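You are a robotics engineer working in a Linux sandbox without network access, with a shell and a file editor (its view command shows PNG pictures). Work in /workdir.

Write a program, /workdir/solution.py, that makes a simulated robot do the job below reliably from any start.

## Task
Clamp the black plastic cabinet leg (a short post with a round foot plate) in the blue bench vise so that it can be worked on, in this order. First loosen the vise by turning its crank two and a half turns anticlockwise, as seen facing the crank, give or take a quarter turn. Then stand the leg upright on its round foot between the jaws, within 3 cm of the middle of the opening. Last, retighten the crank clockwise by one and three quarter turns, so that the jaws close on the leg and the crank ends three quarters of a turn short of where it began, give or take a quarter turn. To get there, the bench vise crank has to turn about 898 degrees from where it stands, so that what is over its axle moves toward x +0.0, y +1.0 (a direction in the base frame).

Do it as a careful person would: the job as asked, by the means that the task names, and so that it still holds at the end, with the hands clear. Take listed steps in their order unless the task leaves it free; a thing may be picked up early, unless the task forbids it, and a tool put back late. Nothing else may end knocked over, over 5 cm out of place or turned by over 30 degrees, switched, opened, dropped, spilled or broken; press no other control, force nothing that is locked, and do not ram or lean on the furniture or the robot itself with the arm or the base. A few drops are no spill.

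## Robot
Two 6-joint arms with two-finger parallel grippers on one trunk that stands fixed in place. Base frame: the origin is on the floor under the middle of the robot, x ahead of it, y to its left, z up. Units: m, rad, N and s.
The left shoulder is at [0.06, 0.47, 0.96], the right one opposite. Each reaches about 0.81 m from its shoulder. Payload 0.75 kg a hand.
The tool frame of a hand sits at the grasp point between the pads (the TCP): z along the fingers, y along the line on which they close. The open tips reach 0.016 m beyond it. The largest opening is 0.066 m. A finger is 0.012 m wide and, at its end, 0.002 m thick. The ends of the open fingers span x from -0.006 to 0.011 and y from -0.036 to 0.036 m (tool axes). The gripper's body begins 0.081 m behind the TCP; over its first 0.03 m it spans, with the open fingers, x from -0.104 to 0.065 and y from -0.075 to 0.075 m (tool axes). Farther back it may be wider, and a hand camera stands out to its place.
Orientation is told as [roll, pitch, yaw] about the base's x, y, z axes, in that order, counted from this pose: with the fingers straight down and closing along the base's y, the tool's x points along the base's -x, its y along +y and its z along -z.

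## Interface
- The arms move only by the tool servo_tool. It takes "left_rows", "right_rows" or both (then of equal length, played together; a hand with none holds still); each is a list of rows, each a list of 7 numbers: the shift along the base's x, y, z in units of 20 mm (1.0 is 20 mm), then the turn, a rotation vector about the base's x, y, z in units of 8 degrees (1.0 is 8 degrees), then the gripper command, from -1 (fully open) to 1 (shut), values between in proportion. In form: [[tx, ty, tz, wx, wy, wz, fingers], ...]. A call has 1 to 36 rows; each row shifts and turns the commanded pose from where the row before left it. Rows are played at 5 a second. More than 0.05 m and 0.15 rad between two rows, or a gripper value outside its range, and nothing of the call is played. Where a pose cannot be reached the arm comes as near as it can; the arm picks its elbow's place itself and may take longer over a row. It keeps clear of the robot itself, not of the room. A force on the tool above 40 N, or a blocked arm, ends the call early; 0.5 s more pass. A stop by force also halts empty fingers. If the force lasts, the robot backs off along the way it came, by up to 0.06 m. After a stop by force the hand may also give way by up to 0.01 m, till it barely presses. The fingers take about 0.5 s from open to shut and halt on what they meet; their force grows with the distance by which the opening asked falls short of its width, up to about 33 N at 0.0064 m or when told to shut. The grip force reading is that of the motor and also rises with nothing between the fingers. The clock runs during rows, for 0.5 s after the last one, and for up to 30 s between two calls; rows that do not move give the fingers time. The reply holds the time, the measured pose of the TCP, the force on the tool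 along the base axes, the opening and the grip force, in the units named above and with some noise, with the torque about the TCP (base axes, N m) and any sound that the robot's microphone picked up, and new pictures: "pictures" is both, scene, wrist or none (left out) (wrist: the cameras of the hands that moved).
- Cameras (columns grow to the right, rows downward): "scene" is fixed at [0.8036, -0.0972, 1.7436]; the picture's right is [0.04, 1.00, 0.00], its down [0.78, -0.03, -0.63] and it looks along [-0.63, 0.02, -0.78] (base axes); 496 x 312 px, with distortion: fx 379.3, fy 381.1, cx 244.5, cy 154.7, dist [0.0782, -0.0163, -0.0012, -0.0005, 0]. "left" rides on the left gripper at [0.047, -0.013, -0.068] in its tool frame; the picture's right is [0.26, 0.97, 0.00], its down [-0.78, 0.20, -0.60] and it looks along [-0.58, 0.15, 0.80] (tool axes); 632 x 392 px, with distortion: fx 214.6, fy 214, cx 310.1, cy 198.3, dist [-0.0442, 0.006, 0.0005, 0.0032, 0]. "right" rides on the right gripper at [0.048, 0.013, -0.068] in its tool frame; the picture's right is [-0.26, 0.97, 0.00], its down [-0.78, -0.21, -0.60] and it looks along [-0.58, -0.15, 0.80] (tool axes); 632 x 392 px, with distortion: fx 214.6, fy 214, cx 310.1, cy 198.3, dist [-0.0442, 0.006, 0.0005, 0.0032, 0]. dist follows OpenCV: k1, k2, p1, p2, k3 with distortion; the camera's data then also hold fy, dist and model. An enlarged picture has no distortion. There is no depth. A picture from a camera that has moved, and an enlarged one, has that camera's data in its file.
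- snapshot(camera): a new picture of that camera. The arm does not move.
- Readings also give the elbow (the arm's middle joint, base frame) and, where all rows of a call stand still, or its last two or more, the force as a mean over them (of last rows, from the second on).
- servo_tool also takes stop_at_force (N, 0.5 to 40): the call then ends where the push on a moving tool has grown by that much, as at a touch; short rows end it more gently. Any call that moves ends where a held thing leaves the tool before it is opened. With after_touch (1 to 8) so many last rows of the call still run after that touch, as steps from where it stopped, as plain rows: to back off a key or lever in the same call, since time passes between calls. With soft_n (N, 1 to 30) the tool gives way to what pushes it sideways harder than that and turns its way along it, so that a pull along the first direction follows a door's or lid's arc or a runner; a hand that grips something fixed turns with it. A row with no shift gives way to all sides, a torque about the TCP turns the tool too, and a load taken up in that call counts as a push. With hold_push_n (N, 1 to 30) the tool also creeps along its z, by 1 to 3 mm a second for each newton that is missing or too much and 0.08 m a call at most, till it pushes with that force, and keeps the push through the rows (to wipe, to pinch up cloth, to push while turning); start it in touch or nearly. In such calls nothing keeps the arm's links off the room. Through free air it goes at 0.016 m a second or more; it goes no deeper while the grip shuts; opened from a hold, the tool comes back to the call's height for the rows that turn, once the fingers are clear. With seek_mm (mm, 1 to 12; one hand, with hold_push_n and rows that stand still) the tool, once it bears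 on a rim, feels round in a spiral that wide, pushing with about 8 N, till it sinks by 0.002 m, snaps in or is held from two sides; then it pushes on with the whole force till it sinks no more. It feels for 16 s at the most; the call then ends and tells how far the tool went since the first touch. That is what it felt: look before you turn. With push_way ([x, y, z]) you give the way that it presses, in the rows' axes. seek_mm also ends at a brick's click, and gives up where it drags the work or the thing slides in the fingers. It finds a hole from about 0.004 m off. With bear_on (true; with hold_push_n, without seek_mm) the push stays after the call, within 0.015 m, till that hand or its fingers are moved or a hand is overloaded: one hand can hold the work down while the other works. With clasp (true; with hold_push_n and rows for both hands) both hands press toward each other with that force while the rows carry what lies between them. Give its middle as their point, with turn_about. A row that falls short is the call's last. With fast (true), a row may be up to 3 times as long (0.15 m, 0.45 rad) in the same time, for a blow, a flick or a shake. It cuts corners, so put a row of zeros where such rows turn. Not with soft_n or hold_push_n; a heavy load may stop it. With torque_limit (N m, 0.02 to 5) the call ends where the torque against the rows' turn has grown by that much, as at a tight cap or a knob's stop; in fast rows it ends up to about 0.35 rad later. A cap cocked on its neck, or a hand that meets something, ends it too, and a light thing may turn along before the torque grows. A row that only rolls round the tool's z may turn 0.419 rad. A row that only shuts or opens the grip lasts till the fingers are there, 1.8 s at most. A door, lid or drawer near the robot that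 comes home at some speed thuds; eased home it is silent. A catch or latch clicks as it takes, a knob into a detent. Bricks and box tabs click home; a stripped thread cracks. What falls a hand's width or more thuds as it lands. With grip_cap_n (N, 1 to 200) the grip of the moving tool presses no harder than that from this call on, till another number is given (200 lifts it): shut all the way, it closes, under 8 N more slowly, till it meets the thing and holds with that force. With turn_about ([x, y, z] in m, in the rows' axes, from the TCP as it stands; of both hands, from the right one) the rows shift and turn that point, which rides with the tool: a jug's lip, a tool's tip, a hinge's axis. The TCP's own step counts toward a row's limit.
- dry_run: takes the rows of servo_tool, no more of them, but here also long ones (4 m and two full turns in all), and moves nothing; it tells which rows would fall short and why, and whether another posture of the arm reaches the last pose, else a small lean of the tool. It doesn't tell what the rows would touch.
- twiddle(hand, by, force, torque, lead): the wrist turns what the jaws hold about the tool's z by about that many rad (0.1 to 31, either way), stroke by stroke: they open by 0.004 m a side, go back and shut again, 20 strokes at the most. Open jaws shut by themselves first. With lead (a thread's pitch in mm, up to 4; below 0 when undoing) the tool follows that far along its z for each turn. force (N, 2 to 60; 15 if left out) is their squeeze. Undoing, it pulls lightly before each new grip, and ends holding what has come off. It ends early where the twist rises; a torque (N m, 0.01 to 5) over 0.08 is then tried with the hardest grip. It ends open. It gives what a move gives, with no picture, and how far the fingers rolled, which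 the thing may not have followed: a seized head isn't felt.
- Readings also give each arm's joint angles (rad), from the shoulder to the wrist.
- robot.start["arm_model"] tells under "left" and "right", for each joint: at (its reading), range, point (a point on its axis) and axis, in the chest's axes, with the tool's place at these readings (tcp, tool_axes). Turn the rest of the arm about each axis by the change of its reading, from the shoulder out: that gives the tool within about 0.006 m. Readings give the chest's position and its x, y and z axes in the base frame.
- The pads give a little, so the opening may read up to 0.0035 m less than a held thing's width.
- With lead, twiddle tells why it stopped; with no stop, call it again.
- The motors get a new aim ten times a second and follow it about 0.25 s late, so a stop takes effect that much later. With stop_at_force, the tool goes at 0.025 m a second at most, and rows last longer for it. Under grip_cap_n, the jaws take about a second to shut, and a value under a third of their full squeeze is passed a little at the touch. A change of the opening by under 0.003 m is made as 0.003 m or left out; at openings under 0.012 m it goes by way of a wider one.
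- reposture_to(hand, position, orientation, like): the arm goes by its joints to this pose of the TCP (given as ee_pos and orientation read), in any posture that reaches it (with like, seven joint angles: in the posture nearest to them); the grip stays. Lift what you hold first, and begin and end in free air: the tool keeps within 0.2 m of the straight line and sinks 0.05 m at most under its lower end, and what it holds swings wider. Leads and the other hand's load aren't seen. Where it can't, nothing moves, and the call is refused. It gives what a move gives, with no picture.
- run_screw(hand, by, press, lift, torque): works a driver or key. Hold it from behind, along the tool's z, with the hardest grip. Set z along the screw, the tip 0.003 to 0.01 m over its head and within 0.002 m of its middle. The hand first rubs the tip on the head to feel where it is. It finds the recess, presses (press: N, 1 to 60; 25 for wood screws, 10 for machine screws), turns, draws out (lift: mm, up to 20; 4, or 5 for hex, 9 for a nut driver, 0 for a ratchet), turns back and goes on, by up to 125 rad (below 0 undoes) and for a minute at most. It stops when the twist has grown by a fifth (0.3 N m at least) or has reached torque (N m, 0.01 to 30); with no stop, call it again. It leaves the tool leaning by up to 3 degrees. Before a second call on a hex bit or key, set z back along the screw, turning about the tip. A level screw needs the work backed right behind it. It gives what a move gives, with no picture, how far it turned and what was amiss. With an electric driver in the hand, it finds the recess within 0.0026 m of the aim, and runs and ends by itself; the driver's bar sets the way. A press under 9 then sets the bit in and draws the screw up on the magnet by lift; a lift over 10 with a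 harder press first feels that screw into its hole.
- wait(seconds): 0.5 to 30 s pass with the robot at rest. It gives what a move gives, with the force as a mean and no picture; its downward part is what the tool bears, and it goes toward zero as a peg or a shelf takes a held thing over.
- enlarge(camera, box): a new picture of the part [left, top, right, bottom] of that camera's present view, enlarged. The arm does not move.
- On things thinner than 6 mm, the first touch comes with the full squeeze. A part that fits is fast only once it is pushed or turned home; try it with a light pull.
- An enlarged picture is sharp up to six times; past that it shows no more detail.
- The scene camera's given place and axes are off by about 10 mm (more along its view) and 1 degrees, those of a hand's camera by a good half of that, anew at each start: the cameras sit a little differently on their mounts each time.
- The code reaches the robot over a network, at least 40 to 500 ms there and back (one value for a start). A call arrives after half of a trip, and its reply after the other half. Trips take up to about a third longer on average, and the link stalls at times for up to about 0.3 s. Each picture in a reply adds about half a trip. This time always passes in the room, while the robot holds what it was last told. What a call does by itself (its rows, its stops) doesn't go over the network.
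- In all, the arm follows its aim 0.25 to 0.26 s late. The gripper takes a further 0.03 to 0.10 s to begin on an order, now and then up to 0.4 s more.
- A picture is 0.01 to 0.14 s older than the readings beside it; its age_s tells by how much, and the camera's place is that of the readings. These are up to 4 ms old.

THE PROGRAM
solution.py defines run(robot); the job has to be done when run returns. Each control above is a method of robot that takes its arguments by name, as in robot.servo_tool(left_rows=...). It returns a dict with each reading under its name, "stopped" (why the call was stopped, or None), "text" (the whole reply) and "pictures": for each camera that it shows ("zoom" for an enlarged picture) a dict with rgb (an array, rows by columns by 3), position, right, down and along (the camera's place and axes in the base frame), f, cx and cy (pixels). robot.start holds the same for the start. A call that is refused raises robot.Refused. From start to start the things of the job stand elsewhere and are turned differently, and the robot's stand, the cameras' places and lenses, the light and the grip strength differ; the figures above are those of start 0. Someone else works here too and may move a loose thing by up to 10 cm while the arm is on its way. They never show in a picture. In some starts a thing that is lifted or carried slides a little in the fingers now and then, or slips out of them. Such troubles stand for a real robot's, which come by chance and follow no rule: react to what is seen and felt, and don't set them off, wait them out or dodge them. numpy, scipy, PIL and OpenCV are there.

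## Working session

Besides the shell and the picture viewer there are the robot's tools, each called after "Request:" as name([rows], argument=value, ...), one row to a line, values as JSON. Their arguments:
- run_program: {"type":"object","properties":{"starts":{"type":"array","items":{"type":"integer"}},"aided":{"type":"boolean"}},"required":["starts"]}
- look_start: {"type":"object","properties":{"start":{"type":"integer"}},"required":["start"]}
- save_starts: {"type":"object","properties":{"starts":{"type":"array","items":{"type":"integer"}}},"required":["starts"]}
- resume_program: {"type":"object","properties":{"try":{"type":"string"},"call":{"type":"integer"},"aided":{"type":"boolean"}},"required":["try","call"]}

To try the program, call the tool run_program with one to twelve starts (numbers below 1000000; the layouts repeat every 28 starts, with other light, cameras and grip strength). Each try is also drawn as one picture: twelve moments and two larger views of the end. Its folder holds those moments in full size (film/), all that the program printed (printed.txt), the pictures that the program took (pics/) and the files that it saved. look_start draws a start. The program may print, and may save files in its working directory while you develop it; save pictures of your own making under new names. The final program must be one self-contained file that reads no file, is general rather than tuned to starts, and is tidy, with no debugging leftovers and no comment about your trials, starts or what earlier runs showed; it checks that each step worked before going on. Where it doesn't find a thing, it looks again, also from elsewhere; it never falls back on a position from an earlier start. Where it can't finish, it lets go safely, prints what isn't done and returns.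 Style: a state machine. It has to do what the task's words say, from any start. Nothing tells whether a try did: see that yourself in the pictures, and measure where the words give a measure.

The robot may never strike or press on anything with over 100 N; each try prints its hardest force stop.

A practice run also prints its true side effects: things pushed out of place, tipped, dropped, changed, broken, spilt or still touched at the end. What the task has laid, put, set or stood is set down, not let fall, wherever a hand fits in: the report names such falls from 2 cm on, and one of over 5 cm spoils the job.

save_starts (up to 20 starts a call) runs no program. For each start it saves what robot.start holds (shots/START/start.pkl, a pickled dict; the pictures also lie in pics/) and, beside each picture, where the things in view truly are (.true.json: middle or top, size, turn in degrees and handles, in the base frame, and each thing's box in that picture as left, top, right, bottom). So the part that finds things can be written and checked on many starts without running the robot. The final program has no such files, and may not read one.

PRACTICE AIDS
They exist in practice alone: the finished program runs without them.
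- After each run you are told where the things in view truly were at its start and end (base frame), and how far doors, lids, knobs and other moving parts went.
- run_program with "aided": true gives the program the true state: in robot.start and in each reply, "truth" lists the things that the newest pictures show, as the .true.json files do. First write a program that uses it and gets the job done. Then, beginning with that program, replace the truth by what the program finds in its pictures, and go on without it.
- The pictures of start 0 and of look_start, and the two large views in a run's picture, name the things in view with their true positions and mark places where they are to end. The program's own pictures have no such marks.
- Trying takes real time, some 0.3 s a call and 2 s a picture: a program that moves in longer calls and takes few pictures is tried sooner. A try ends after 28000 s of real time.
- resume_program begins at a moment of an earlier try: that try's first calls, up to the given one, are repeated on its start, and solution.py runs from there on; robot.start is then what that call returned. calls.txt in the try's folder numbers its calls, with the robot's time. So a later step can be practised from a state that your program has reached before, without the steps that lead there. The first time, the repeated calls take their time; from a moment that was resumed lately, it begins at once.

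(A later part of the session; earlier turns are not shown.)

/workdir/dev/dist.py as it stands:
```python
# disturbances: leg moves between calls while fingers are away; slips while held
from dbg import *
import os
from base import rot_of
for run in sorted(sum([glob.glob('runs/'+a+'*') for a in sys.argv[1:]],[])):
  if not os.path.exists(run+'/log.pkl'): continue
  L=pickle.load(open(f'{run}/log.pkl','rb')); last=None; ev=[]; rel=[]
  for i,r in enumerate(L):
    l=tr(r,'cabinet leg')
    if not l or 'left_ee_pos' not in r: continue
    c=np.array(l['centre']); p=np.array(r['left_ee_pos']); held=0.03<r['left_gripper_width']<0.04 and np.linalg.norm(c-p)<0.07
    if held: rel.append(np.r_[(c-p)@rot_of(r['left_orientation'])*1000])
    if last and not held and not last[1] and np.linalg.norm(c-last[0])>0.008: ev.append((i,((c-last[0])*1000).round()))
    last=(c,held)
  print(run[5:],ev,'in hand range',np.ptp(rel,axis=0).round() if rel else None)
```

```bash
cd /workdir/dev; sed -n 1,420p p4_job.py
```

```text
# -------------------------------------------------------------------------------- the job

LOOSE = 898 * DEG            # crank positions, from where the crank began
TIGHT = 270 * DEG
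TIGHTEST = 215 * DEG
FORK = 0.031                 # the opening that pushes the handle without gripping it
ROOMY = 0.046                # the opening that moves freely along it
ROLL = 0.015                 # how far the handle rolls along a pad for each radian
HANDLE_GRIP = 16             # newtons: moderate, since the handle has to turn between the pads
FACET = 45 * DEG             # the turn from one flat of the leg to the next
GRIP_HEIGHT = 0.085          # the middle of the leg's head
LOW_OPEN = 0.052             # the opening that fits round the head of a lying leg
CARRY_Z = 1.10               # a leg in the fingers clears the vise, however it points
STAGE = (-0.05, -0.19, 0)    # a place beside the vise for setting the leg down in between
MOST_VISITS = 20

Grasp = namedtuple("Grasp", "tilt heading roll", defaults=[1])   # roll -1: the hand upside down
Hold = namedtuple("Hold", "foot axis")       # the leg in the tool frame
Goal = namedtuple("Goal", "foot axis like")  # where the leg is to be, and tool axes to keep near


def hold_at(pose, leg):
    axes = rot(leg[ERROR]) @ pose.axes
    return Hold((leg[ORIGIN] - pose.place) @ axes, leg_axes(leg)[:, 2] @ axes)


def carrying_pose(hold, goal, error):
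    axes = rot(turn_onto(goal.like @ hold.axis, goal.axis)) @ goal.like
    return Pose(goal.foot - axes @ hold.foot, rot(-error) @ axes)


class GiveUp(Exception):
    """The job cannot be finished."""


class Job:
    """A state machine: each state is a method that returns the next one, or None at the end.

    calibrate -> find_vise -> read_crank -> loosen -> read_crank -> find_leg -> pick_leg ->
    place_leg -> check_leg -> read_crank -> tighten -> read_crank -> check_leg

    The left arm does the job. A leg that has fallen over or is out of its reach is first set
    beside the vise by stage_leg, with the right arm if need be (change_hands).
    """

    def __init__(self, robot):
        self.robot, self.visits = robot, Counter()
        self.left, self.right = Arm(robot, "left"), Arm(robot, "right")
        self.arm = self.left
        self.vise = self.left_vise = self.leg = self.hold = self.slot_axes = None
        self.first_angle = self.crank_tilt = None
        self.loosened = self.carried = self.placed = self.tightened = False
        self.failed_plans = 0

    def run(self):
        state = self.calibrate
        while state:
            self.visits[state] += 1
            note('STATE', state.__name__) #DEV
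            if self.visits[state] > MOST_VISITS:
                raise GiveUp(f"{state.__name__} keeps failing")
            state = state()

    def undone(self):
        steps = (("loosening the vise", self.loosened), ("standing the leg in it", self.placed),
                 ("retightening it", self.placed and self.tightened))
        return ", ".join(name for name, done in steps if not done) or "the final check"

    def stand_clear(self):
        """Set down whatever is held, and take the hand away."""
        if self.hold:
            self.give_leg_back()
        self.arm.grip(max(self.arm.asked, ROOMY))
        self.arm.travel(self.arm.home)

    # ---- the vise

    def at_vise(self, x, y, z):
        return self.vise[ORIGIN] + rot(self.vise[YAW] * Z) @ [x, y, z]

    def at_slot(self, x, y, z):
        """A point from the middle of the opening, on the slide."""
        return self.at_vise(x - self.vise[GAP] / 2, y, z + SLIDE_TOP)

    def from_slot(self, point):
        return (point - self.at_slot(0, 0, 0)) @ rot(self.vise[YAW] * Z)

    def attitude(self, tilt, heading):
        """The tool axes to ask for so that the fingers truly lean like that."""
        return rot(-self.vise[ERROR]) @ leaning(tilt, heading)

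    def watch_vise(self, view, slack, gap_slack=0.001, angle_slack=0.0, least=0.5):
        fit = track_vise(view, self.vise, slack, gap_slack, angle_slack)
        dev_vise(fit) #DEV
        seen = fit.support(least=100) > least
        if seen:
            self.vise = fit.state
        return seen

    def look_toward(self, spot, distance, heading):
        """A picture with the fingers pointing at a spot from as steeply above as they can."""
        for tilt in np.arange(15, 70, 10) * DEG:
            pose = at_least(backed(Pose(spot, leaning(tilt, heading)), distance), SAFE_Z)
            if self.arm.reaches(pose):
                self.arm.travel(pose)
                break
        return self.arm.look()

    def scene(self):
        return View(self.robot.snapshot(camera="scene")["pictures"]["scene"])

    def calibrate(self):
        if self.arm.calibrate():
            return self.find_vise if self.vise is None else self.find_leg
        place, axes = self.arm.home
        turn = 0.2 * self.visits[self.calibrate] % 1.5
        self.arm.move(Pose(place, rot(-turn * Z) @ axes))
        self.arm.follow([self.arm.aim] * 2, pictures="wrist")
        return self.calibrate

    def find_vise(self):
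        for guess in self.vise_guesses():
            spot = guess[ORIGIN] + [-0.04, 0, JAW_TOP]
            view = self.look_toward(spot, 0.17, guess[YAW] - 75 * DEG)
            fit = scan_for_vise(view, 3 * DEG, around(spot, 0.15))
            if fit:
                angle = 0 if self.vise is None else self.vise[ANGLE]
                self.vise = np.r_[fit.state[:ANGLE], angle]
                if self.watch_vise(view, 0.005, 0.015):
                    return self.read_crank
        raise GiveUp("the vise is nowhere to be seen")

    def vise_guesses(self):
        """Where the vise seems to be; failing that, stretches of the bench to search."""
        for look, sigma in ((self.scene, DEG), (self.arm.look, 3 * DEG)):
            fit = scan_for_vise(look(), sigma, BENCH_AREA)
            if fit:
                yield fit.state
        for y in np.arange(0.5, -0.2, -0.2):
            yield np.r_[np.mean(BENCH_AREA[0]), y, BENCH_Z, np.zeros(6)]

    # ---- the crank

    def watch_crank(self, view, slack):
        return self.watch_vise(view, slack, angle_slack=5 * DEG)

    def read_crank(self):
        """Measure the crank's angle, from more places if need be, and choose the next step."""
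        expected = abs(wrap(CRANK_ANGLES - self.vise[ANGLE])) < 45 * DEG
        scores, angle = 0.1 * expected * (self.first_angle is not None), None
        for side in (0, -0.06, 0.06):
            hub = self.at_vise(CRANK_FACE - self.vise[GAP], side, AXLE_HEIGHT)
            view = self.look_toward(hub - 0.015 * X, 0.145, self.vise[YAW] - 3 * side)
            if not self.watch_vise(view, 0.01, 0.002):
                continue
            scores += crank_scores(view, self.vise)
            angle = CRANK_ANGLES[scores.argmax()]
            rival = scores[abs(wrap(CRANK_ANGLES - angle)) > 25 * DEG].max()
            note('crank', round(angle / DEG), float(scores.max()), float(rival)) #DEV
            if scores.max() > rival + 0.15:
                break
        if angle is None:
            return self.find_vise
        self.vise[ANGLE] += wrap(angle - self.vise[ANGLE])
        self.watch_crank(view, 0.003)
        if self.first_angle is None:
            return self.loosen
        turned = self.vise[ANGLE] - self.first_angle
        if not self.placed:
            self.loosened = abs(turned - LOOSE) < 30 * DEG
            return self.find_leg if self.loosened else self.loosen
        self.tightened = self.tightened and TIGHTEST - 20 * DEG < turned < TIGHT + 45 * DEG
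        return self.check_leg if self.tightened else self.tighten

    def loosen(self):
        self.tightened = False
        if self.take_handle():
            if self.first_angle is None:
                self.first_angle = self.vise[ANGLE]
            self.turn_crank(self.first_angle + LOOSE)
        self.leave_handle()
        return self.read_crank

    def tighten(self):
        if self.take_handle() and self.turn_crank(self.first_angle + TIGHT):
            self.tightened = self.snug_crank()
        self.leave_handle()
        return self.read_crank

    def crank_pose(self, angle, y, z):
        """A pose at y and z from the axle, abreast of the handle when the crank has that angle."""
        x = CRANK_FACE - 0.04 - self.vise[GAP] - SCREW_LEAD * (angle - self.vise[ANGLE]) / TURN
        return Pose(self.at_vise(x, y, z + AXLE_HEIGHT), self.attitude(self.crank_tilt, self.vise[YAW]))

    def handle_pose(self, angle, aside=0.0, up=0.0):
        """The pose that has the handle between the pads. At the bottom of the circle only
        the fingertips reach it, since the robot's deck may lie just below."""
        z = max(CRANK_RADIUS * np.cos(angle) + up, 0.014 - CRANK_RADIUS)
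        return self.crank_pose(angle, CRANK_RADIUS * np.sin(angle) + aside, z)

    def from_axle(self):
        """The TCP's y and z from the crank's axle."""
        return self.from_slot(self.arm.pose.place)[1:] + [0, SLIDE_TOP - AXLE_HEIGHT]

    def reckon_angle(self, angle):
        self.vise[GAP] += SCREW_LEAD * (angle - self.vise[ANGLE]) / TURN
        self.vise[ANGLE] = angle

    def holds_handle(self):
        return 0.012 < self.arm.opening < 0.028

    def take_handle(self):
        """Choose a lean that the arm can keep all round the circle, and grip the handle."""
        arm, circle = self.arm, self.vise[ANGLE] + np.arange(24) * TURN / 24
        for tilt in np.array([35, 42, 28, 35]) * DEG:
            self.crank_tilt = tilt
            if arm.reaches(*[self.handle_pose(angle) for angle in circle]):
                break
        note('crank way', float(self.crank_tilt / DEG)) #DEV
        arm.asked = OPEN
        if not arm.travel(raised(self.handle_pose(self.vise[ANGLE]), 0.04)):
            return False
        self.watch_crank(arm.look(), 0.005)
        return arm.move(self.handle_pose(self.vise[ANGLE]), 0.01) and self.grip_handle(0)

    def turn_crank(self, target):
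        """Turn stroke by stroke, with a look after each. Over the top and the bottom the loose
        fingers push the handle, and at the sides they grip it. False if the crank sticks or
        the handle is lost."""
        idle = 0
        while idle < 3:
            angle = self.vise[ANGLE]
            way, left = np.sign(target - angle), abs(target - angle)
            if left < 6 * DEG:
                return True
            past_level = way * wrap(2 * angle + np.pi) / 2
            regrips = np.array([0, 36, 68] if way * np.sin(angle) > 0 else [0, 47]) * DEG
            ends = regrips[regrips > past_level + 14 * DEG]
            if len(ends) and past_level > -52 * DEG:
                done = self.grip_stroke(way * min(left, ends[0] - past_level))
            else:
                done = self.push_stroke(way * min(left, 48 * DEG, (-40 * DEG - past_level) % np.pi))
            if not done:
                break
            self.arm.grip(ROOMY)
            self.watch_crank(self.arm.look(), 0.004)
            dev_crank(self, 'look') #DEV
            idle = idle + 1 if way * (self.vise[ANGLE] - angle) < 4 * DEG else 0
        return False

    def seat_fingers(self, up=0.0, sag=0.0):
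        """Bring the loose fingers level with the handle; sag is how far the hand hangs low."""
        arm, pose = self.arm, self.handle_pose(self.vise[ANGLE], up=up)
        if arm.asked != ROOMY:
            arm.grip(ROOMY)
        for _ in range(3):
            aim = raised(pose, sag)
            if not arm.follow(line(arm.aim, aim, 0.012) + [aim]):
                return False
            miss = pose.place[2] - arm.pose.place[2]
            if abs(miss) < 0.003:
                break
            sag += miss
        return True

    def push_stroke(self, step):
        arm, angle = self.arm, self.vise[ANGLE]
        side, play = np.sign(step * np.cos(angle)), FORK / 2 - HANDLE_RADIUS
        if arm.asked != ROOMY:
            arm.grip(ROOMY)
        if not (arm.move(self.handle_pose(angle), 0.012) and arm.grip(FORK)):
            return False
        corners = [self.handle_pose(angle + t * step, side * (play + 0.006)) for t in np.linspace(0, 1, 7)]
        done = arm.follow(through([arm.aim] + corners, 0.005))
        angles = angle + step * np.linspace(-0.2, 1.2, 100)
        misses = CRANK_RADIUS * np.sin(angles) + side * play - self.from_axle()[0]
        self.reckon_angle(angles[abs(misses).argmin()])
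        dev_crank(self, 'fork') #DEV
        return done

    def grip_handle(self, rise):
        """Take a fresh grip, with room for the handle to roll back between the pads."""
        return (self.seat_fingers(-0.006 * rise, 0.009 if rise < 0 else 0.0)
                and self.arm.grip(SHUT, HANDLE_GRIP) and self.holds_handle())

    def grip_stroke(self, step):
        """Raise or lower the gripped handle in short moves, each from where the hand has got to."""
        arm, first = self.arm, self.vise[ANGLE]
        way, side = np.sign(step), np.sign(np.sin(first))
        rise = -way * side

        def track(angle):
            """The y and z of a pad on which the handle rolls."""
            return np.array([CRANK_RADIUS * np.sin(angle),
                             CRANK_RADIUS * np.cos(angle) - side * ROLL * (angle - first)]).T

        if not self.grip_handle(rise):
            return False
        dev_crank(self, 'grip') #DEV
        offset, lead = self.from_axle() - track(first), 0.014 if rise > 0 else -0.008
        for _ in range(6):
            angle = self.vise[ANGLE]
            left = way * (first + step - angle)
            if left < 5 * DEG:
                break
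            ahead = angle + way * min(left, 15 * DEG)
            y, z = self.from_axle() + track(ahead) - track(angle) + [way * 0.007 * np.cos(ahead), lead]
            z = max(z, 0.007 - CRANK_RADIUS)
            if not (arm.move(self.crank_pose(ahead, y, z), 0.006) and self.holds_handle()):
                self.reckon_angle((angle + ahead) / 2)
                return False
            lead, angles = np.clip(z - self.from_axle()[1], -0.015, 0.03), ahead + span(25, 0.5) * DEG
            misses = np.linalg.norm(track(angles) + offset - self.from_axle(), axis=1)
            self.reckon_angle(angles[misses.argmin()])
            dev_crank(self, 'side') #DEV
        return True

    def snug_crank(self):
        """Turn on in small steps until the jaws press on the leg and the hand falls behind."""
        arm, angle = self.arm, self.vise[ANGLE]
        if not self.grip_handle(np.sign(np.sin(angle))):
            return False
        free_lag = None
        for angle in np.arange(angle - 16 * DEG, self.first_angle + TIGHTEST, -6 * DEG):
            if not arm.move(self.handle_pose(angle), 0.007):
                break
            dev_crank(self, 'snug') #DEV
            lag = np.linalg.norm(arm.aim.place - arm.pose.place)
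            free_lag = free_lag or lag
            if lag > free_lag + 0.006 or np.linalg.norm(arm.reading("wrist_force")) > 30:
                break
        self.reckon_angle(angle + 25 * DEG)
        return self.holds_handle()

    def leave_handle(self):
        self.arm.grip(ROOMY)
        self.arm.move(at_least(self.arm.aim, SAFE_Z), 0.015)
        self.arm.asked = OPEN

    # ---- finding and taking the leg

    def leg_spots(self):
        """Places worth a close look for the leg, and how far round them to search."""
        fit = scan_for_leg(self.scene(), around(self.at_vise(0, -0.1, 0), 0.3), BENCH_Z, np.zeros(3))
        dev_leg('scene', fit) #DEV
        if fit:
            middle = fit.state[ORIGIN] + LEG_HEIGHT / 2 * leg_axes(fit.state)[:, 2]
            yield np.r_[middle[:2], BENCH_Z], 0.15
        if self.carried:
            yield self.at_slot(0, 0, 0), 0.1
            yield self.at_slot(0, 0, JAW_TOP - SLIDE_TOP), 0.1
        for x, y in ((-0.02, -0.17), (-0.02, -0.35), (-0.02, 0.17), (0.15, -0.2), (0.15, 0.1)):
            yield self.at_vise(x, y, 0), 0.15

    def find_leg(self):
        """Look for the leg, from a different side each time."""
        turn = np.array([0, -25, 25])[self.visits[self.find_leg] % 3 - 1] * DEG
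        for spot, half in self.leg_spots():
            view = self.look_toward(spot + 0.05 * Z, 0.2, self.arm.bearing(spot) + turn)
            self.watch_vise(view, 0.01)
            fit = scan_for_leg(view, around(spot, half), spot[2], self.vise[ERROR], self.vise)
            dev_leg('scan', fit) #DEV
            if fit:
                self.leg = fit.state
                ready = self.arm is self.left and is_standing(self.leg)
                return self.pick_leg if ready else self.stage_leg
        return self.no_way("the leg is nowhere to be seen")

    def no_way(self, reason):
        """Let the other arm try, unless both have tried twice."""
        self.failed_plans += 1
        if self.failed_plans >= 4:
            raise GiveUp(reason)
        return self.change_hands

    def change_hands(self):
        """Each arm has its own errors, and so its own idea of the vise."""
        self.arm.travel(self.arm.home)
        if self.arm is self.left:
            self.arm, self.left_vise = self.right, self.vise
            self.vise = np.r_[self.vise[ORIGIN], np.zeros(3), self.vise[YAW:]]
        else:
            self.arm, self.vise = self.left, self.left_vise
        return self.find_leg if self.arm.mount else self.calibrate

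    def hand_is_clear(self, poses, opening):
        """Whether the hand keeps off the vise, and all but its fingers off the bench."""
        shape = moved(vise_shape(self.vise[GAP], self.vise[ANGLE]), rot(self.vise[YAW] * Z), self.vise[ORIGIN])
        hand = hand_points(opening)
        points = np.array([place + hand @ (rot(self.vise[ERROR]) @ axes).T for place, axes in poses])
        return (points[:, hand[:, 2] < -0.045, 2].min() > BENCH_Z + 0.012
                and keeps_off(points.reshape(-1, 3), shape, 0.008))

    def grasp_pose(self, grasp):
        """The pose that has the leg's head between the pads, as deep as the bench allows."""
        axis, along = leg_axes(self.leg)[:, 2], leaning(grasp.tilt, grasp.heading)[:, 2]
        across = grasp.roll * unit(np.cross(axis, along))
        axes = np.c_[np.cross(across, along), across, along]
        pose = Pose(self.leg[ORIGIN] + GRIP_HEIGHT * axis, rot(-self.leg[ERROR]) @ axes)
        if is_standing(self.leg):
            return pose
        depth = -(finger_shape(LOW_OPEN)[0].points[:4] * np.array([[1, 1, 1], [1, -1, 1]])[:, None] @ axes[2]).min()
        head = FOOT_RADIUS + GRIP_HEIGHT * np.cos(LYING_LEAN)
        return backed(pose, max(depth + 0.001 - head, 0) / np.cos(grasp.tilt))

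    def approach_leg(self, grasp, distances):
        """Come nearer picture by picture; False if the leg is no longer there."""
        lean_sigma = 0 if is_standing(self.leg) else 0.1
        for distance in distances:
            view = self.arm.look()
            self.watch_vise(view, 0.008, 0.0005)
            sigma = [0.008, 0.008, 0.004] + [DEG] * 3 + [lean_sigma] * 2
            fit = track_leg(view, [self.leg], sigma, self.vise)
            dev_leg('near', fit) #DEV
            if max(fit.support(LEG_PARTS), fit.support(LEG_PARTS[-1:], 40) - 0.2) < 0.55:
                return False
            self.leg = fit.state
            if not self.arm.settle(backed(self.grasp_pose(grasp), distance), 0.002):
```

```bash
cd /workdir/dev; sed -n 421,900p p4_job.py
```

```text
                return False
        return True

    def take_leg(self):
        """Close the fingers on the leg as last seen, and lift it a little."""
        self.hold, self.carried, self.failed_plans = hold_at(self.arm.pose, self.leg), True, 0
        self.arm.grip(SHUT)
        self.arm.move(raised(self.arm.aim, 0.025), 0.007)

    def holds_leg(self):
        return 0.018 < self.arm.opening < 0.046

    def held_leg(self, swing=0.0):
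        """The state of the leg in the fingers, if it has swung that far between the pads."""
        tcp, axes = self.arm.pose
        axes = rot(self.vise[ERROR]) @ axes @ rot(swing * Y)
        return np.r_[tcp + axes @ self.hold.foot, self.vise[ERROR], turn_onto(Z, axes @ self.hold.axis)[:2]]

    def watch_hold(self, view):
        """See how the leg sits in the fingers now; False if that cannot be made out."""
        if not self.holds_leg():
            return False
        guesses = [self.held_leg(swing) for swing in sorted(span(48, 8) * DEG, key=abs)]
        fit = track_leg(view, guesses, [0.005] * 3 + [0] * 3 + [3 * DEG] * 2, self.vise)
        dev_leg('held', fit) #DEV
        if fit.support(LEG_PARTS) < 0.45:
            return False
        self.hold = hold_at(self.arm.pose, fit.state)
        return True

    # ---- standing the leg in the vise

    def pick_leg(self):
        arm, plan = self.arm, self.plan_pick()
        if not plan:
            return self.stage_leg
        grasp, roomy = plan
        note('grasp', round(grasp.tilt / DEG), round(grasp.heading / DEG), roomy) #DEV
        there = arm.travel(backed(self.grasp_pose(grasp), 0.11)) and self.approach_leg(grasp, (0.045, 0, 0))
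        if there and roomy:
            grasp = self.grasp_on_flats(grasp)
            there = arm.settle(self.grasp_pose(grasp), 0.002) and self.approach_leg(grasp, [0])
        if not there:
            arm.move(backed(arm.aim, 0.05))
            return self.find_leg
        self.take_leg()
        return self.place_leg if self.watch_hold(arm.look()) else self.give_leg_back

    def plan_pick(self):
        """Choose the steepest lean and a heading for taking the leg by its head, if possible
        with room to turn the hand round it."""
        headings = self.arm.bearing(self.leg) + np.array([0, -15, 15, -30, 30, -45, -60]) * DEG
        for turns in ([0, -FACET / 2, FACET / 2], [0]):
            for tilt in np.arange(20, 61, 5) * DEG:
                for heading in headings:
                    poses = [self.grasp_pose(Grasp(tilt, heading + turn)) for turn in turns]
                    way = [backed(poses[0], 0.11), backed(poses[0], 0.05)] + poses
                    way += [raised(pose, 0.025) for pose in poses]
                    if self.hand_is_clear(way, OPEN) and self.arm.reaches(*way):
                        if not self.plan_slot(tilt):
                            break
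                        return Grasp(tilt, heading), len(turns) > 1
        return None

    def plan_slot(self, tilt):
        """Choose how the hand will stand the leg in the vise, flats toward the jaws."""
        for heading in self.vise[YAW] - np.array([90, 45]) * DEG:
            pose = Pose(self.at_slot(0, 0, GRIP_HEIGHT), self.attitude(tilt, heading))
            if self.arm.reaches(raised(pose, 0.085), pose):
                self.slot_axes = leaning(tilt, heading)
                return True
        return False

    def grasp_on_flats(self, grasp):
        """The leg is not quite round, and across its corners it would jam the jaws early.
        Three trial grips tell the heading at which the pads lie on its flats."""
        turns, widths = np.array([0, 1, -1]) * FACET / 3, []
        for turn in turns:
            self.arm.settle(self.grasp_pose(Grasp(grasp.tilt, grasp.heading + turn)), 0.002)
            self.arm.grip(SHUT)
            widths.append(self.arm.opening)
            self.arm.grip(OPEN)
        best = np.angle(-np.exp(1j * turns * TURN / FACET) @ widths) * FACET / TURN
        note('widths', np.array(widths) * 1000, float(best / DEG)) #DEV
        return Grasp(grasp.tilt, grasp.heading + best)

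    def over_slide(self, y, height):
        goal = Goal(self.at_slot(0, y, height), Z, self.slot_axes)
        return carrying_pose(self.hold, goal, self.vise[ERROR])

    def lift_over_jaws(self):
        """Rise above the jaws, drawing back beside the vise if the arm is too stretched for it."""
        arm, top = self.arm, self.over_slide(0.04, 0.072)
        x, y, _ = self.from_slot(arm.pose.place)
        for back in np.arange(0, 0.2, 0.02) * (abs(y) > 0.09):
            aside = np.sign(y) * max(abs(y) - back, min(abs(y), 0.13))
            gate = Pose(np.r_[self.at_slot(x - back, aside, 0)[:2], top.place[2]], arm.aim.axes)
            if arm.reaches(raised(gate, 0.04)):
                break
        risen = arm.move(raised(gate, 0.015), 0.015) and arm.rise(top.place[2])
        note('gate', float(back), (arm.pose.place - gate.place) * 1000, (arm.aim.place - gate.place) * 1000, dev_foot(self)) #DEV
        return risen and self.holds_leg() and arm.move(at_least(top, arm.aim.place[2]), 0.02)

    def place_leg(self):
        """Lower the leg between the jaws, looking at both before each step."""
        arm = self.arm
        if not self.lift_over_jaws():
            return self.give_leg_back
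        for y, height in ((0.035, 0.066), (0.025, 0.056), (0.015, 0.034), (0.005, 0.008), (0.003, -0.001)):
            view = arm.look()
            view.cover(leg_builder(view)(self.held_leg()), 3)
            self.watch_vise(view, 0.005, least=0.4)
            if not (self.watch_hold(arm.view()) and arm.reaches(self.over_slide(y, height))):
                return self.give_leg_back
            note('foot', self.from_slot(self.held_leg()[ORIGIN]) * 1000, self.held_leg()[LEAN] / DEG, dev_foot(self)) #DEV
            arm.settle(self.over_slide(y, height), 0.0012 if height > 0 else 0.003, 0.005)
        note('down', self.from_slot(self.held_leg()[ORIGIN]) * 1000, self.held_leg()[LEAN] / DEG, dev_foot(self)) #DEV
        if not self.holds_leg() or self.from_slot(self.held_leg()[ORIGIN])[2] > 0.012:
            return self.give_leg_back
        arm.grip(OPEN)
        self.hold = None
        arm.move(raised(backed(arm.aim, 0.02), 0.04), 0.012)
        return self.check_leg

    def check_leg(self):
        """Look whether the leg stands upright in the middle of the opening."""
        self.placed = False
        for heading in self.vise[YAW] - np.array([80, 50, 20]) * DEG:
            view = self.look_toward(self.at_slot(0, 0, 0.06), 0.11, heading)
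            self.watch_vise(view, 0.008, 0.002)
            guess = np.r_[self.at_slot(0, 0, 0), self.vise[ERROR], 0, 0]
            fit = track_leg(view, [guess], [0.003, 0.01, 0.001] + [0] * 3 + [2 * DEG] * 2, self.vise)
            dev_leg('check', fit) #DEV
            if (fit.support(LEG_PARTS) > 0.55 and np.linalg.norm(fit.state[LEAN]) < 6 * DEG
                    and np.linalg.norm(self.from_slot(fit.state[ORIGIN])) < 0.025):
                self.placed = True
                break
        return None if self.placed and self.tightened else self.read_crank

    # ---- setting the leg beside the vise

    def bench_way(self, pose):
        """From a pose high above the bench, where the hand has room to turn, along the fingers
        to a pose at the bench, and from there straight up and back again."""
        stage = self.at_vise(*STAGE)
        hub = at_least(backed(Pose(stage, leaning(45 * DEG, self.arm.bearing(stage))), 0.2), CARRY_Z)
        turned, before = Pose(hub.place, pose.axes), backed(pose, 0.09)
        return [hub, turned, self.arm.lifted(before, CARRY_Z), before,
                pose, self.arm.lifted(pose, CARRY_Z), turned, hub]

    def can_visit(self, pose):
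        way = self.bench_way(pose)
        return (self.arm.long_enough(way + [raised(pose, 0.04)])
                and self.hand_is_clear(through(way, 0.03), OPEN) and self.arm.reaches(*way))

    def stage_grasps(self):
        """The grasps that the arm can make, those first that suit standing the leg up."""
        axis, rated = leg_axes(self.leg)[:, 2], []
        for tilt, turn, roll in grid((10, 20, 30, 38, 46, 54, 62), span(90, 22.5), (1, -1)):
            grasp = Grasp(tilt * DEG, self.arm.bearing(self.leg) + turn * DEG, roll)
            pose = self.grasp_pose(grasp)
            shallow = np.linalg.norm(pose.place - self.leg[ORIGIN] - GRIP_HEIGHT * axis)
            slant = np.arccos(-axis @ pose.axes[:, 2])
            if shallow < 0.009 and 25 * DEG < slant < 145 * DEG and self.can_visit(pose):
                rated.append((abs(slant - 50 * DEG) + 2 * abs(pose.axes[2, 1]) + 0.002 * abs(turn), grasp))
        return [grasp for _, grasp in sorted(rated)]

    def upright_goals(self, hold):
        stage = self.at_vise(*STAGE)
        roll = np.eye(3) if hold.axis[0] < 0 else rot(np.pi * Z)
        return [Goal(stage, Z, leaning(45 * DEG, self.arm.bearing(stage) + turn * DEG) @ roll)
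                for turn in (0, -25, 25, -50, 50, -75, 75) if hold.axis[2] < -0.3]

    def lying_goal(self, pose, heading):
        """The leg lying as it does now, but with its foot toward that heading."""
        axis = leg_axes(self.leg)[:, 2]
        turn = rot((heading - np.arctan2(-axis[1], -axis[0])) * Z)
        foot = self.at_vise(*STAGE) - LEG_HEIGHT / 2 * turn @ axis * [1, 1, 0] + FOOT_RADIUS * Z
        return Goal(foot, turn @ axis, turn @ rot(self.leg[ERROR]) @ pose.axes)

    def stage_plans(self):
        """Pairs of a grasp and a goal: the leg upright, or else lying so that it can be stood up."""
        poses = {grasp: self.grasp_pose(grasp) for grasp in self.stage_grasps()}
        note('grasps', len(poses)) #DEV
        for grasp, pose in poses.items():
            for goal in self.upright_goals(hold_at(pose, self.leg)):
                yield grasp, goal
        away = self.left.bearing(self.at_vise(*STAGE))
        for turn in () if is_standing(self.leg) else (-30, 30, -60, 60, -90, 90, -120, 120):
            for grasp, pose in poses.items():
                yield grasp, self.lying_goal(pose, away + turn * DEG)

    def stage_leg(self):
        """Move a leg that cannot go straight into the vise to the bench beside it."""
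        arm = self.arm
        for grasp, goal in self.stage_plans():
            hold = hold_at(self.grasp_pose(grasp), self.leg)
            if self.can_visit(carrying_pose(hold, goal, self.vise[ERROR])):
                break
        else:
            return self.no_way("the leg is out of reach")
        note('stage', arm.side, np.array(grasp[:2]) / DEG, grasp.roll, goal.axis, goal.like[:, 2]) #DEV
        way = self.bench_way(self.grasp_pose(grasp))
        arm.asked = OPEN if is_standing(self.leg) else LOW_OPEN
        if arm.travel(way[0]) and arm.route(way[1:4]) and self.approach_leg(grasp, (0.045, 0, 0)):
            self.take_leg()
            self.put_down(goal)
        else:
            arm.route([backed(arm.aim, 0.04)] + way[2::-1])
        arm.asked = OPEN
        return self.find_leg if arm is self.left else self.change_hands

    def give_leg_back(self):
        """The carry went wrong: stand the leg on the bench if it is still in the fingers."""
        goals = self.upright_goals(self.hold) if self.holds_leg() else []
        reachable = (goal for goal in goals if self.can_visit(carrying_pose(self.hold, goal, self.vise[ERROR])))
        axes = rot(self.vise[ERROR]) @ self.arm.pose.axes
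        self.put_down(next(reachable, Goal(self.at_vise(*STAGE), axes @ self.hold.axis, axes)))
        return self.find_leg

    def put_down(self, goal):
        """Carry the leg to a goal, lower it until the bench bears it, and let go."""
        arm = self.arm
        arm.rise(arm.lifted(arm.pose, CARRY_Z).place[2] - 0.02)
        arm.route(self.bench_way(arm.aim)[6:])
        if self.holds_leg():
            self.watch_hold(arm.look())
            pose = carrying_pose(self.hold, goal, self.vise[ERROR])
            way = self.bench_way(pose)[::-1]
            arm.route(way[1:3] + [raised(pose, 0.035)])
            for _ in range(14):
                before = arm.pose.place[2]
                arm.move(raised(arm.aim, -0.006), 0.003)
                if before < pose.place[2] + 0.02 and arm.pose.place[2] > before - 0.002:
                    break
            note('put', (arm.pose.place - pose.place) * 1000, dev_foot(self)) #DEV
            arm.grip(OPEN if goal.axis[2] > 0.9 else LOW_OPEN)
            arm.route([raised(arm.aim, 0.008)] + way[4:])
        arm.grip(OPEN)
        self.hold = None


def run(robot):
    job = Job(robot)
    try:
        job.run()
        print("Done: the leg is clamped upright in the vise.")
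    except (GiveUp, robot.Refused) as reason:
        print(f"Not done: {job.undone()} ({reason}).")
    with contextlib.suppress(robot.Refused):
        job.stand_clear()
```

```bash
cd /workdir/dev; cat t5.py; cat t9.py; cat hook.py; python3 t5.py 023_start62 205-237; python3 dist.py 023; cat ../runs/023_start62/calls.txt | sed -n 205,240p | cut -c1-200
```

```text
from dbg import *
L=pickle.load(open(f'runs/{sys.argv[1]}/log.pkl','rb'))
for a in sys.argv[2:]:
  a,b=map(int,a.split('-'))
  for i in range(a,b+1):
    r=L[i]; c=tr(r,'bench vise crank')
    if 'left_ee_pos' not in r: continue
    print(i,r['call'][:5],len(r['args'].get('left_rows',[])),'p',(np.array(r['left_ee_pos'])*1000).round(),'o',np.degrees(r['left_orientation']).round(1),'F',np.round(r['left_wrist_force']),'T',np.round(r['left_torque'],1),'w',round(r['left_gripper_width']*1000,1),c and (round(3378-c['now']-138),(np.array(c['handles'][0])*1000).round()),np.degrees(r['left_joint angles']).round() if len(sys.argv)<4 else '')
  print()
from t1 import *
L=pickle.load(open(f'runs/{sys.argv[1]}/log.pkl','rb'))
m,_=mnt(L[0]); ims=[]
for i in map(int,sys.argv[2:]):
    v=handview(L[i],m); l=tr(L[i],'cabinet leg')
    g=np.r_[np.array(l['centre'])-[0,0,0.0475],np.array([0.5,1.5,0.9])*DEG,0,0]
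    f=track_leg(v,[g],[0.008,0.008,0.004]+[DEG]*3+[0,0])
    ims.append(draw(V,v,leg_builder(v)(f.state),1.3,f'{i} {f.support(LEG_PARTS):.2f}'))
mont(ims,2)


# ---- DEV ONLY
import pickle as _pk
LOG = []
OUT = []
def tr(rep, name):
    for t in rep.get('truth', []):
        if t['name'] == name: return t
def note(*a):
    s = ' '.join(np.array2string(x, precision=1, suppress_small=True) if isinstance(x, np.ndarray) else f'{x:.2f}' if isinstance(x, float) else str(x) for x in a)
    OUT.append(f'[{len(LOG)-1}] ' + s)
TRUE = {}
def dev_vise(f):
    O = TRUE.get('O', 0)
    note(' vise', (f.state[:3] - O) * 1000, f.state[3:6] / DEG, 'yaw', float(f.state[6] / DEG), 'gap', float(f.state[GAP] * 1000), 'ang', round(f.state[ANGLE] / DEG), 'sup', float(f.support()), len(f.hits))
def last_truth(name):
    for r in LOG[::-1]:
        if 'truth' in r: return tr(r, name)
def dev_leg(what, f):
    l = last_truth('cabinet leg')
    if f is None: return note(' leg', what, None, l and (l['centre'], l['tilt']))
    c = f.state[:3] + leg_axes(f.state)[:, 2] * 0.0475
    note(' leg', what, (c - (l['centre'] if l else 0)) * 1000, 'e', f.state[3:6] / DEG, 'lean', f.state[6:8] / DEG, 'sup', float(f.support(LEG_PARTS)), int(np.isin(f.part, LEG_PARTS).sum()), l and (l['centre'], l['tilt']))
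def dev_foot(job):
    l = last_truth('cabinet leg')
    return l and f"true {((np.array(l['centre']) - TRUE['O'] - [-0.029, 0, 0.1075]) * 1000).round(1)} tilt {l['tilt']} yaw {l['yaw']%45} w {job.arm.opening*1000:.1f} F {job.arm.reading('wrist_force').round()}"
def dev_crank(job, what):
    arm = job.arm; c = tr(arm.reply, 'bench vise crank')
    note('  ', what, 'est', round(job.vise[ANGLE] / DEG), 'true', c and round(3378 - c['now'] - 138), 'h-p', c and ((np.array(c['handles'][0]) - arm.pose.place) * 1000).round(), 'lag', ((arm.pose.place - arm.aim.place) * 1000).round(),
         'F', arm.reading('wrist_force').round(), 'w', arm.opening * 1000)
class Spy:
    def __init__(s, r):
        s._r = r; s.start = r.start; s.Refused = r.Refused; LOG.append(dict(r.start, call='start'))
        t = tr(r.start, 'bench vise jaw')
        TRUE['O'] = np.array(t['centre']) + [0.0735, 0, -0.073] if t else np.zeros(3)
    def __getattr__(s, n):
        f = getattr(s._r, n)
        def g(**k):
            r = f(**k); LOG.append(dict(r, call=n, args=k))
            if n == 'servo_tool' and (r['stopped'] or 'out of reach' in r['text']):
                note('!!', [l for l in r['text'].split('\n') if 'out of reach' in l or 'stopped' in l])
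            return r
        return g
_run = run
def run(robot):
    import traceback
    try:
        _run(Spy(robot))
    except Exception:
        OUT.append(traceback.format_exc()); print(traceback.format_exc()[-600:])
    finally:
        open('out.txt', 'w').write('\n'.join(OUT) + '\n'); _pk.dump(LOG, open('log.pkl', 'wb'))
205 342.6 s servo_tool
206 344.4 s servo_tool
207 345.7 s servo_tool
208 347.0 s servo_tool
209 348.9 s servo_tool
210 350.4 s servo_tool
211 351.5 s servo_tool
212 352.5 s dry_run
213 354.6 s servo_tool
214 357.6 s servo_tool
215 358.7 s servo_tool
216 360.1 s dry_run
217 361.6 s servo_tool
218 362.8 s servo_tool
219 363.9 s servo_tool
220 365.3 s dry_run
221 367.0 s servo_tool
222 368.3 s servo_tool
223 369.5 s servo_tool
224 370.8 s servo_tool
225 372.1 s servo_tool
226 373.1 s servo_tool
227 374.6 s dry_run
228 376.6 s servo_tool
229 378.1 s servo_tool
230 379.4 s servo_tool
231 380.6 s servo_tool
232 381.7 s servo_tool
233 383.2 s dry_run
234 384.2 s servo_tool
235 386.6 s servo_tool
236 388.0 s servo_tool
237 388.2 s snapshot
238 396.8 s dry_run
239 397.6 s servo_tool
240 398.5 s reposture_toTraceback (most recent call last):
  File "/workdir/dev/t5.py", line 2, in <module>
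    L=pickle.load(open(f'runs/{sys.argv[1]}/log.pkl','rb'))
                  ~~~~^^^^^^^^^^^^^^^^^^^^^^^^^^^^^^^^^^^^
FileNotFoundError: [Errno 2] No such file or directory: 'runs/023_start62/log.pkl'
```

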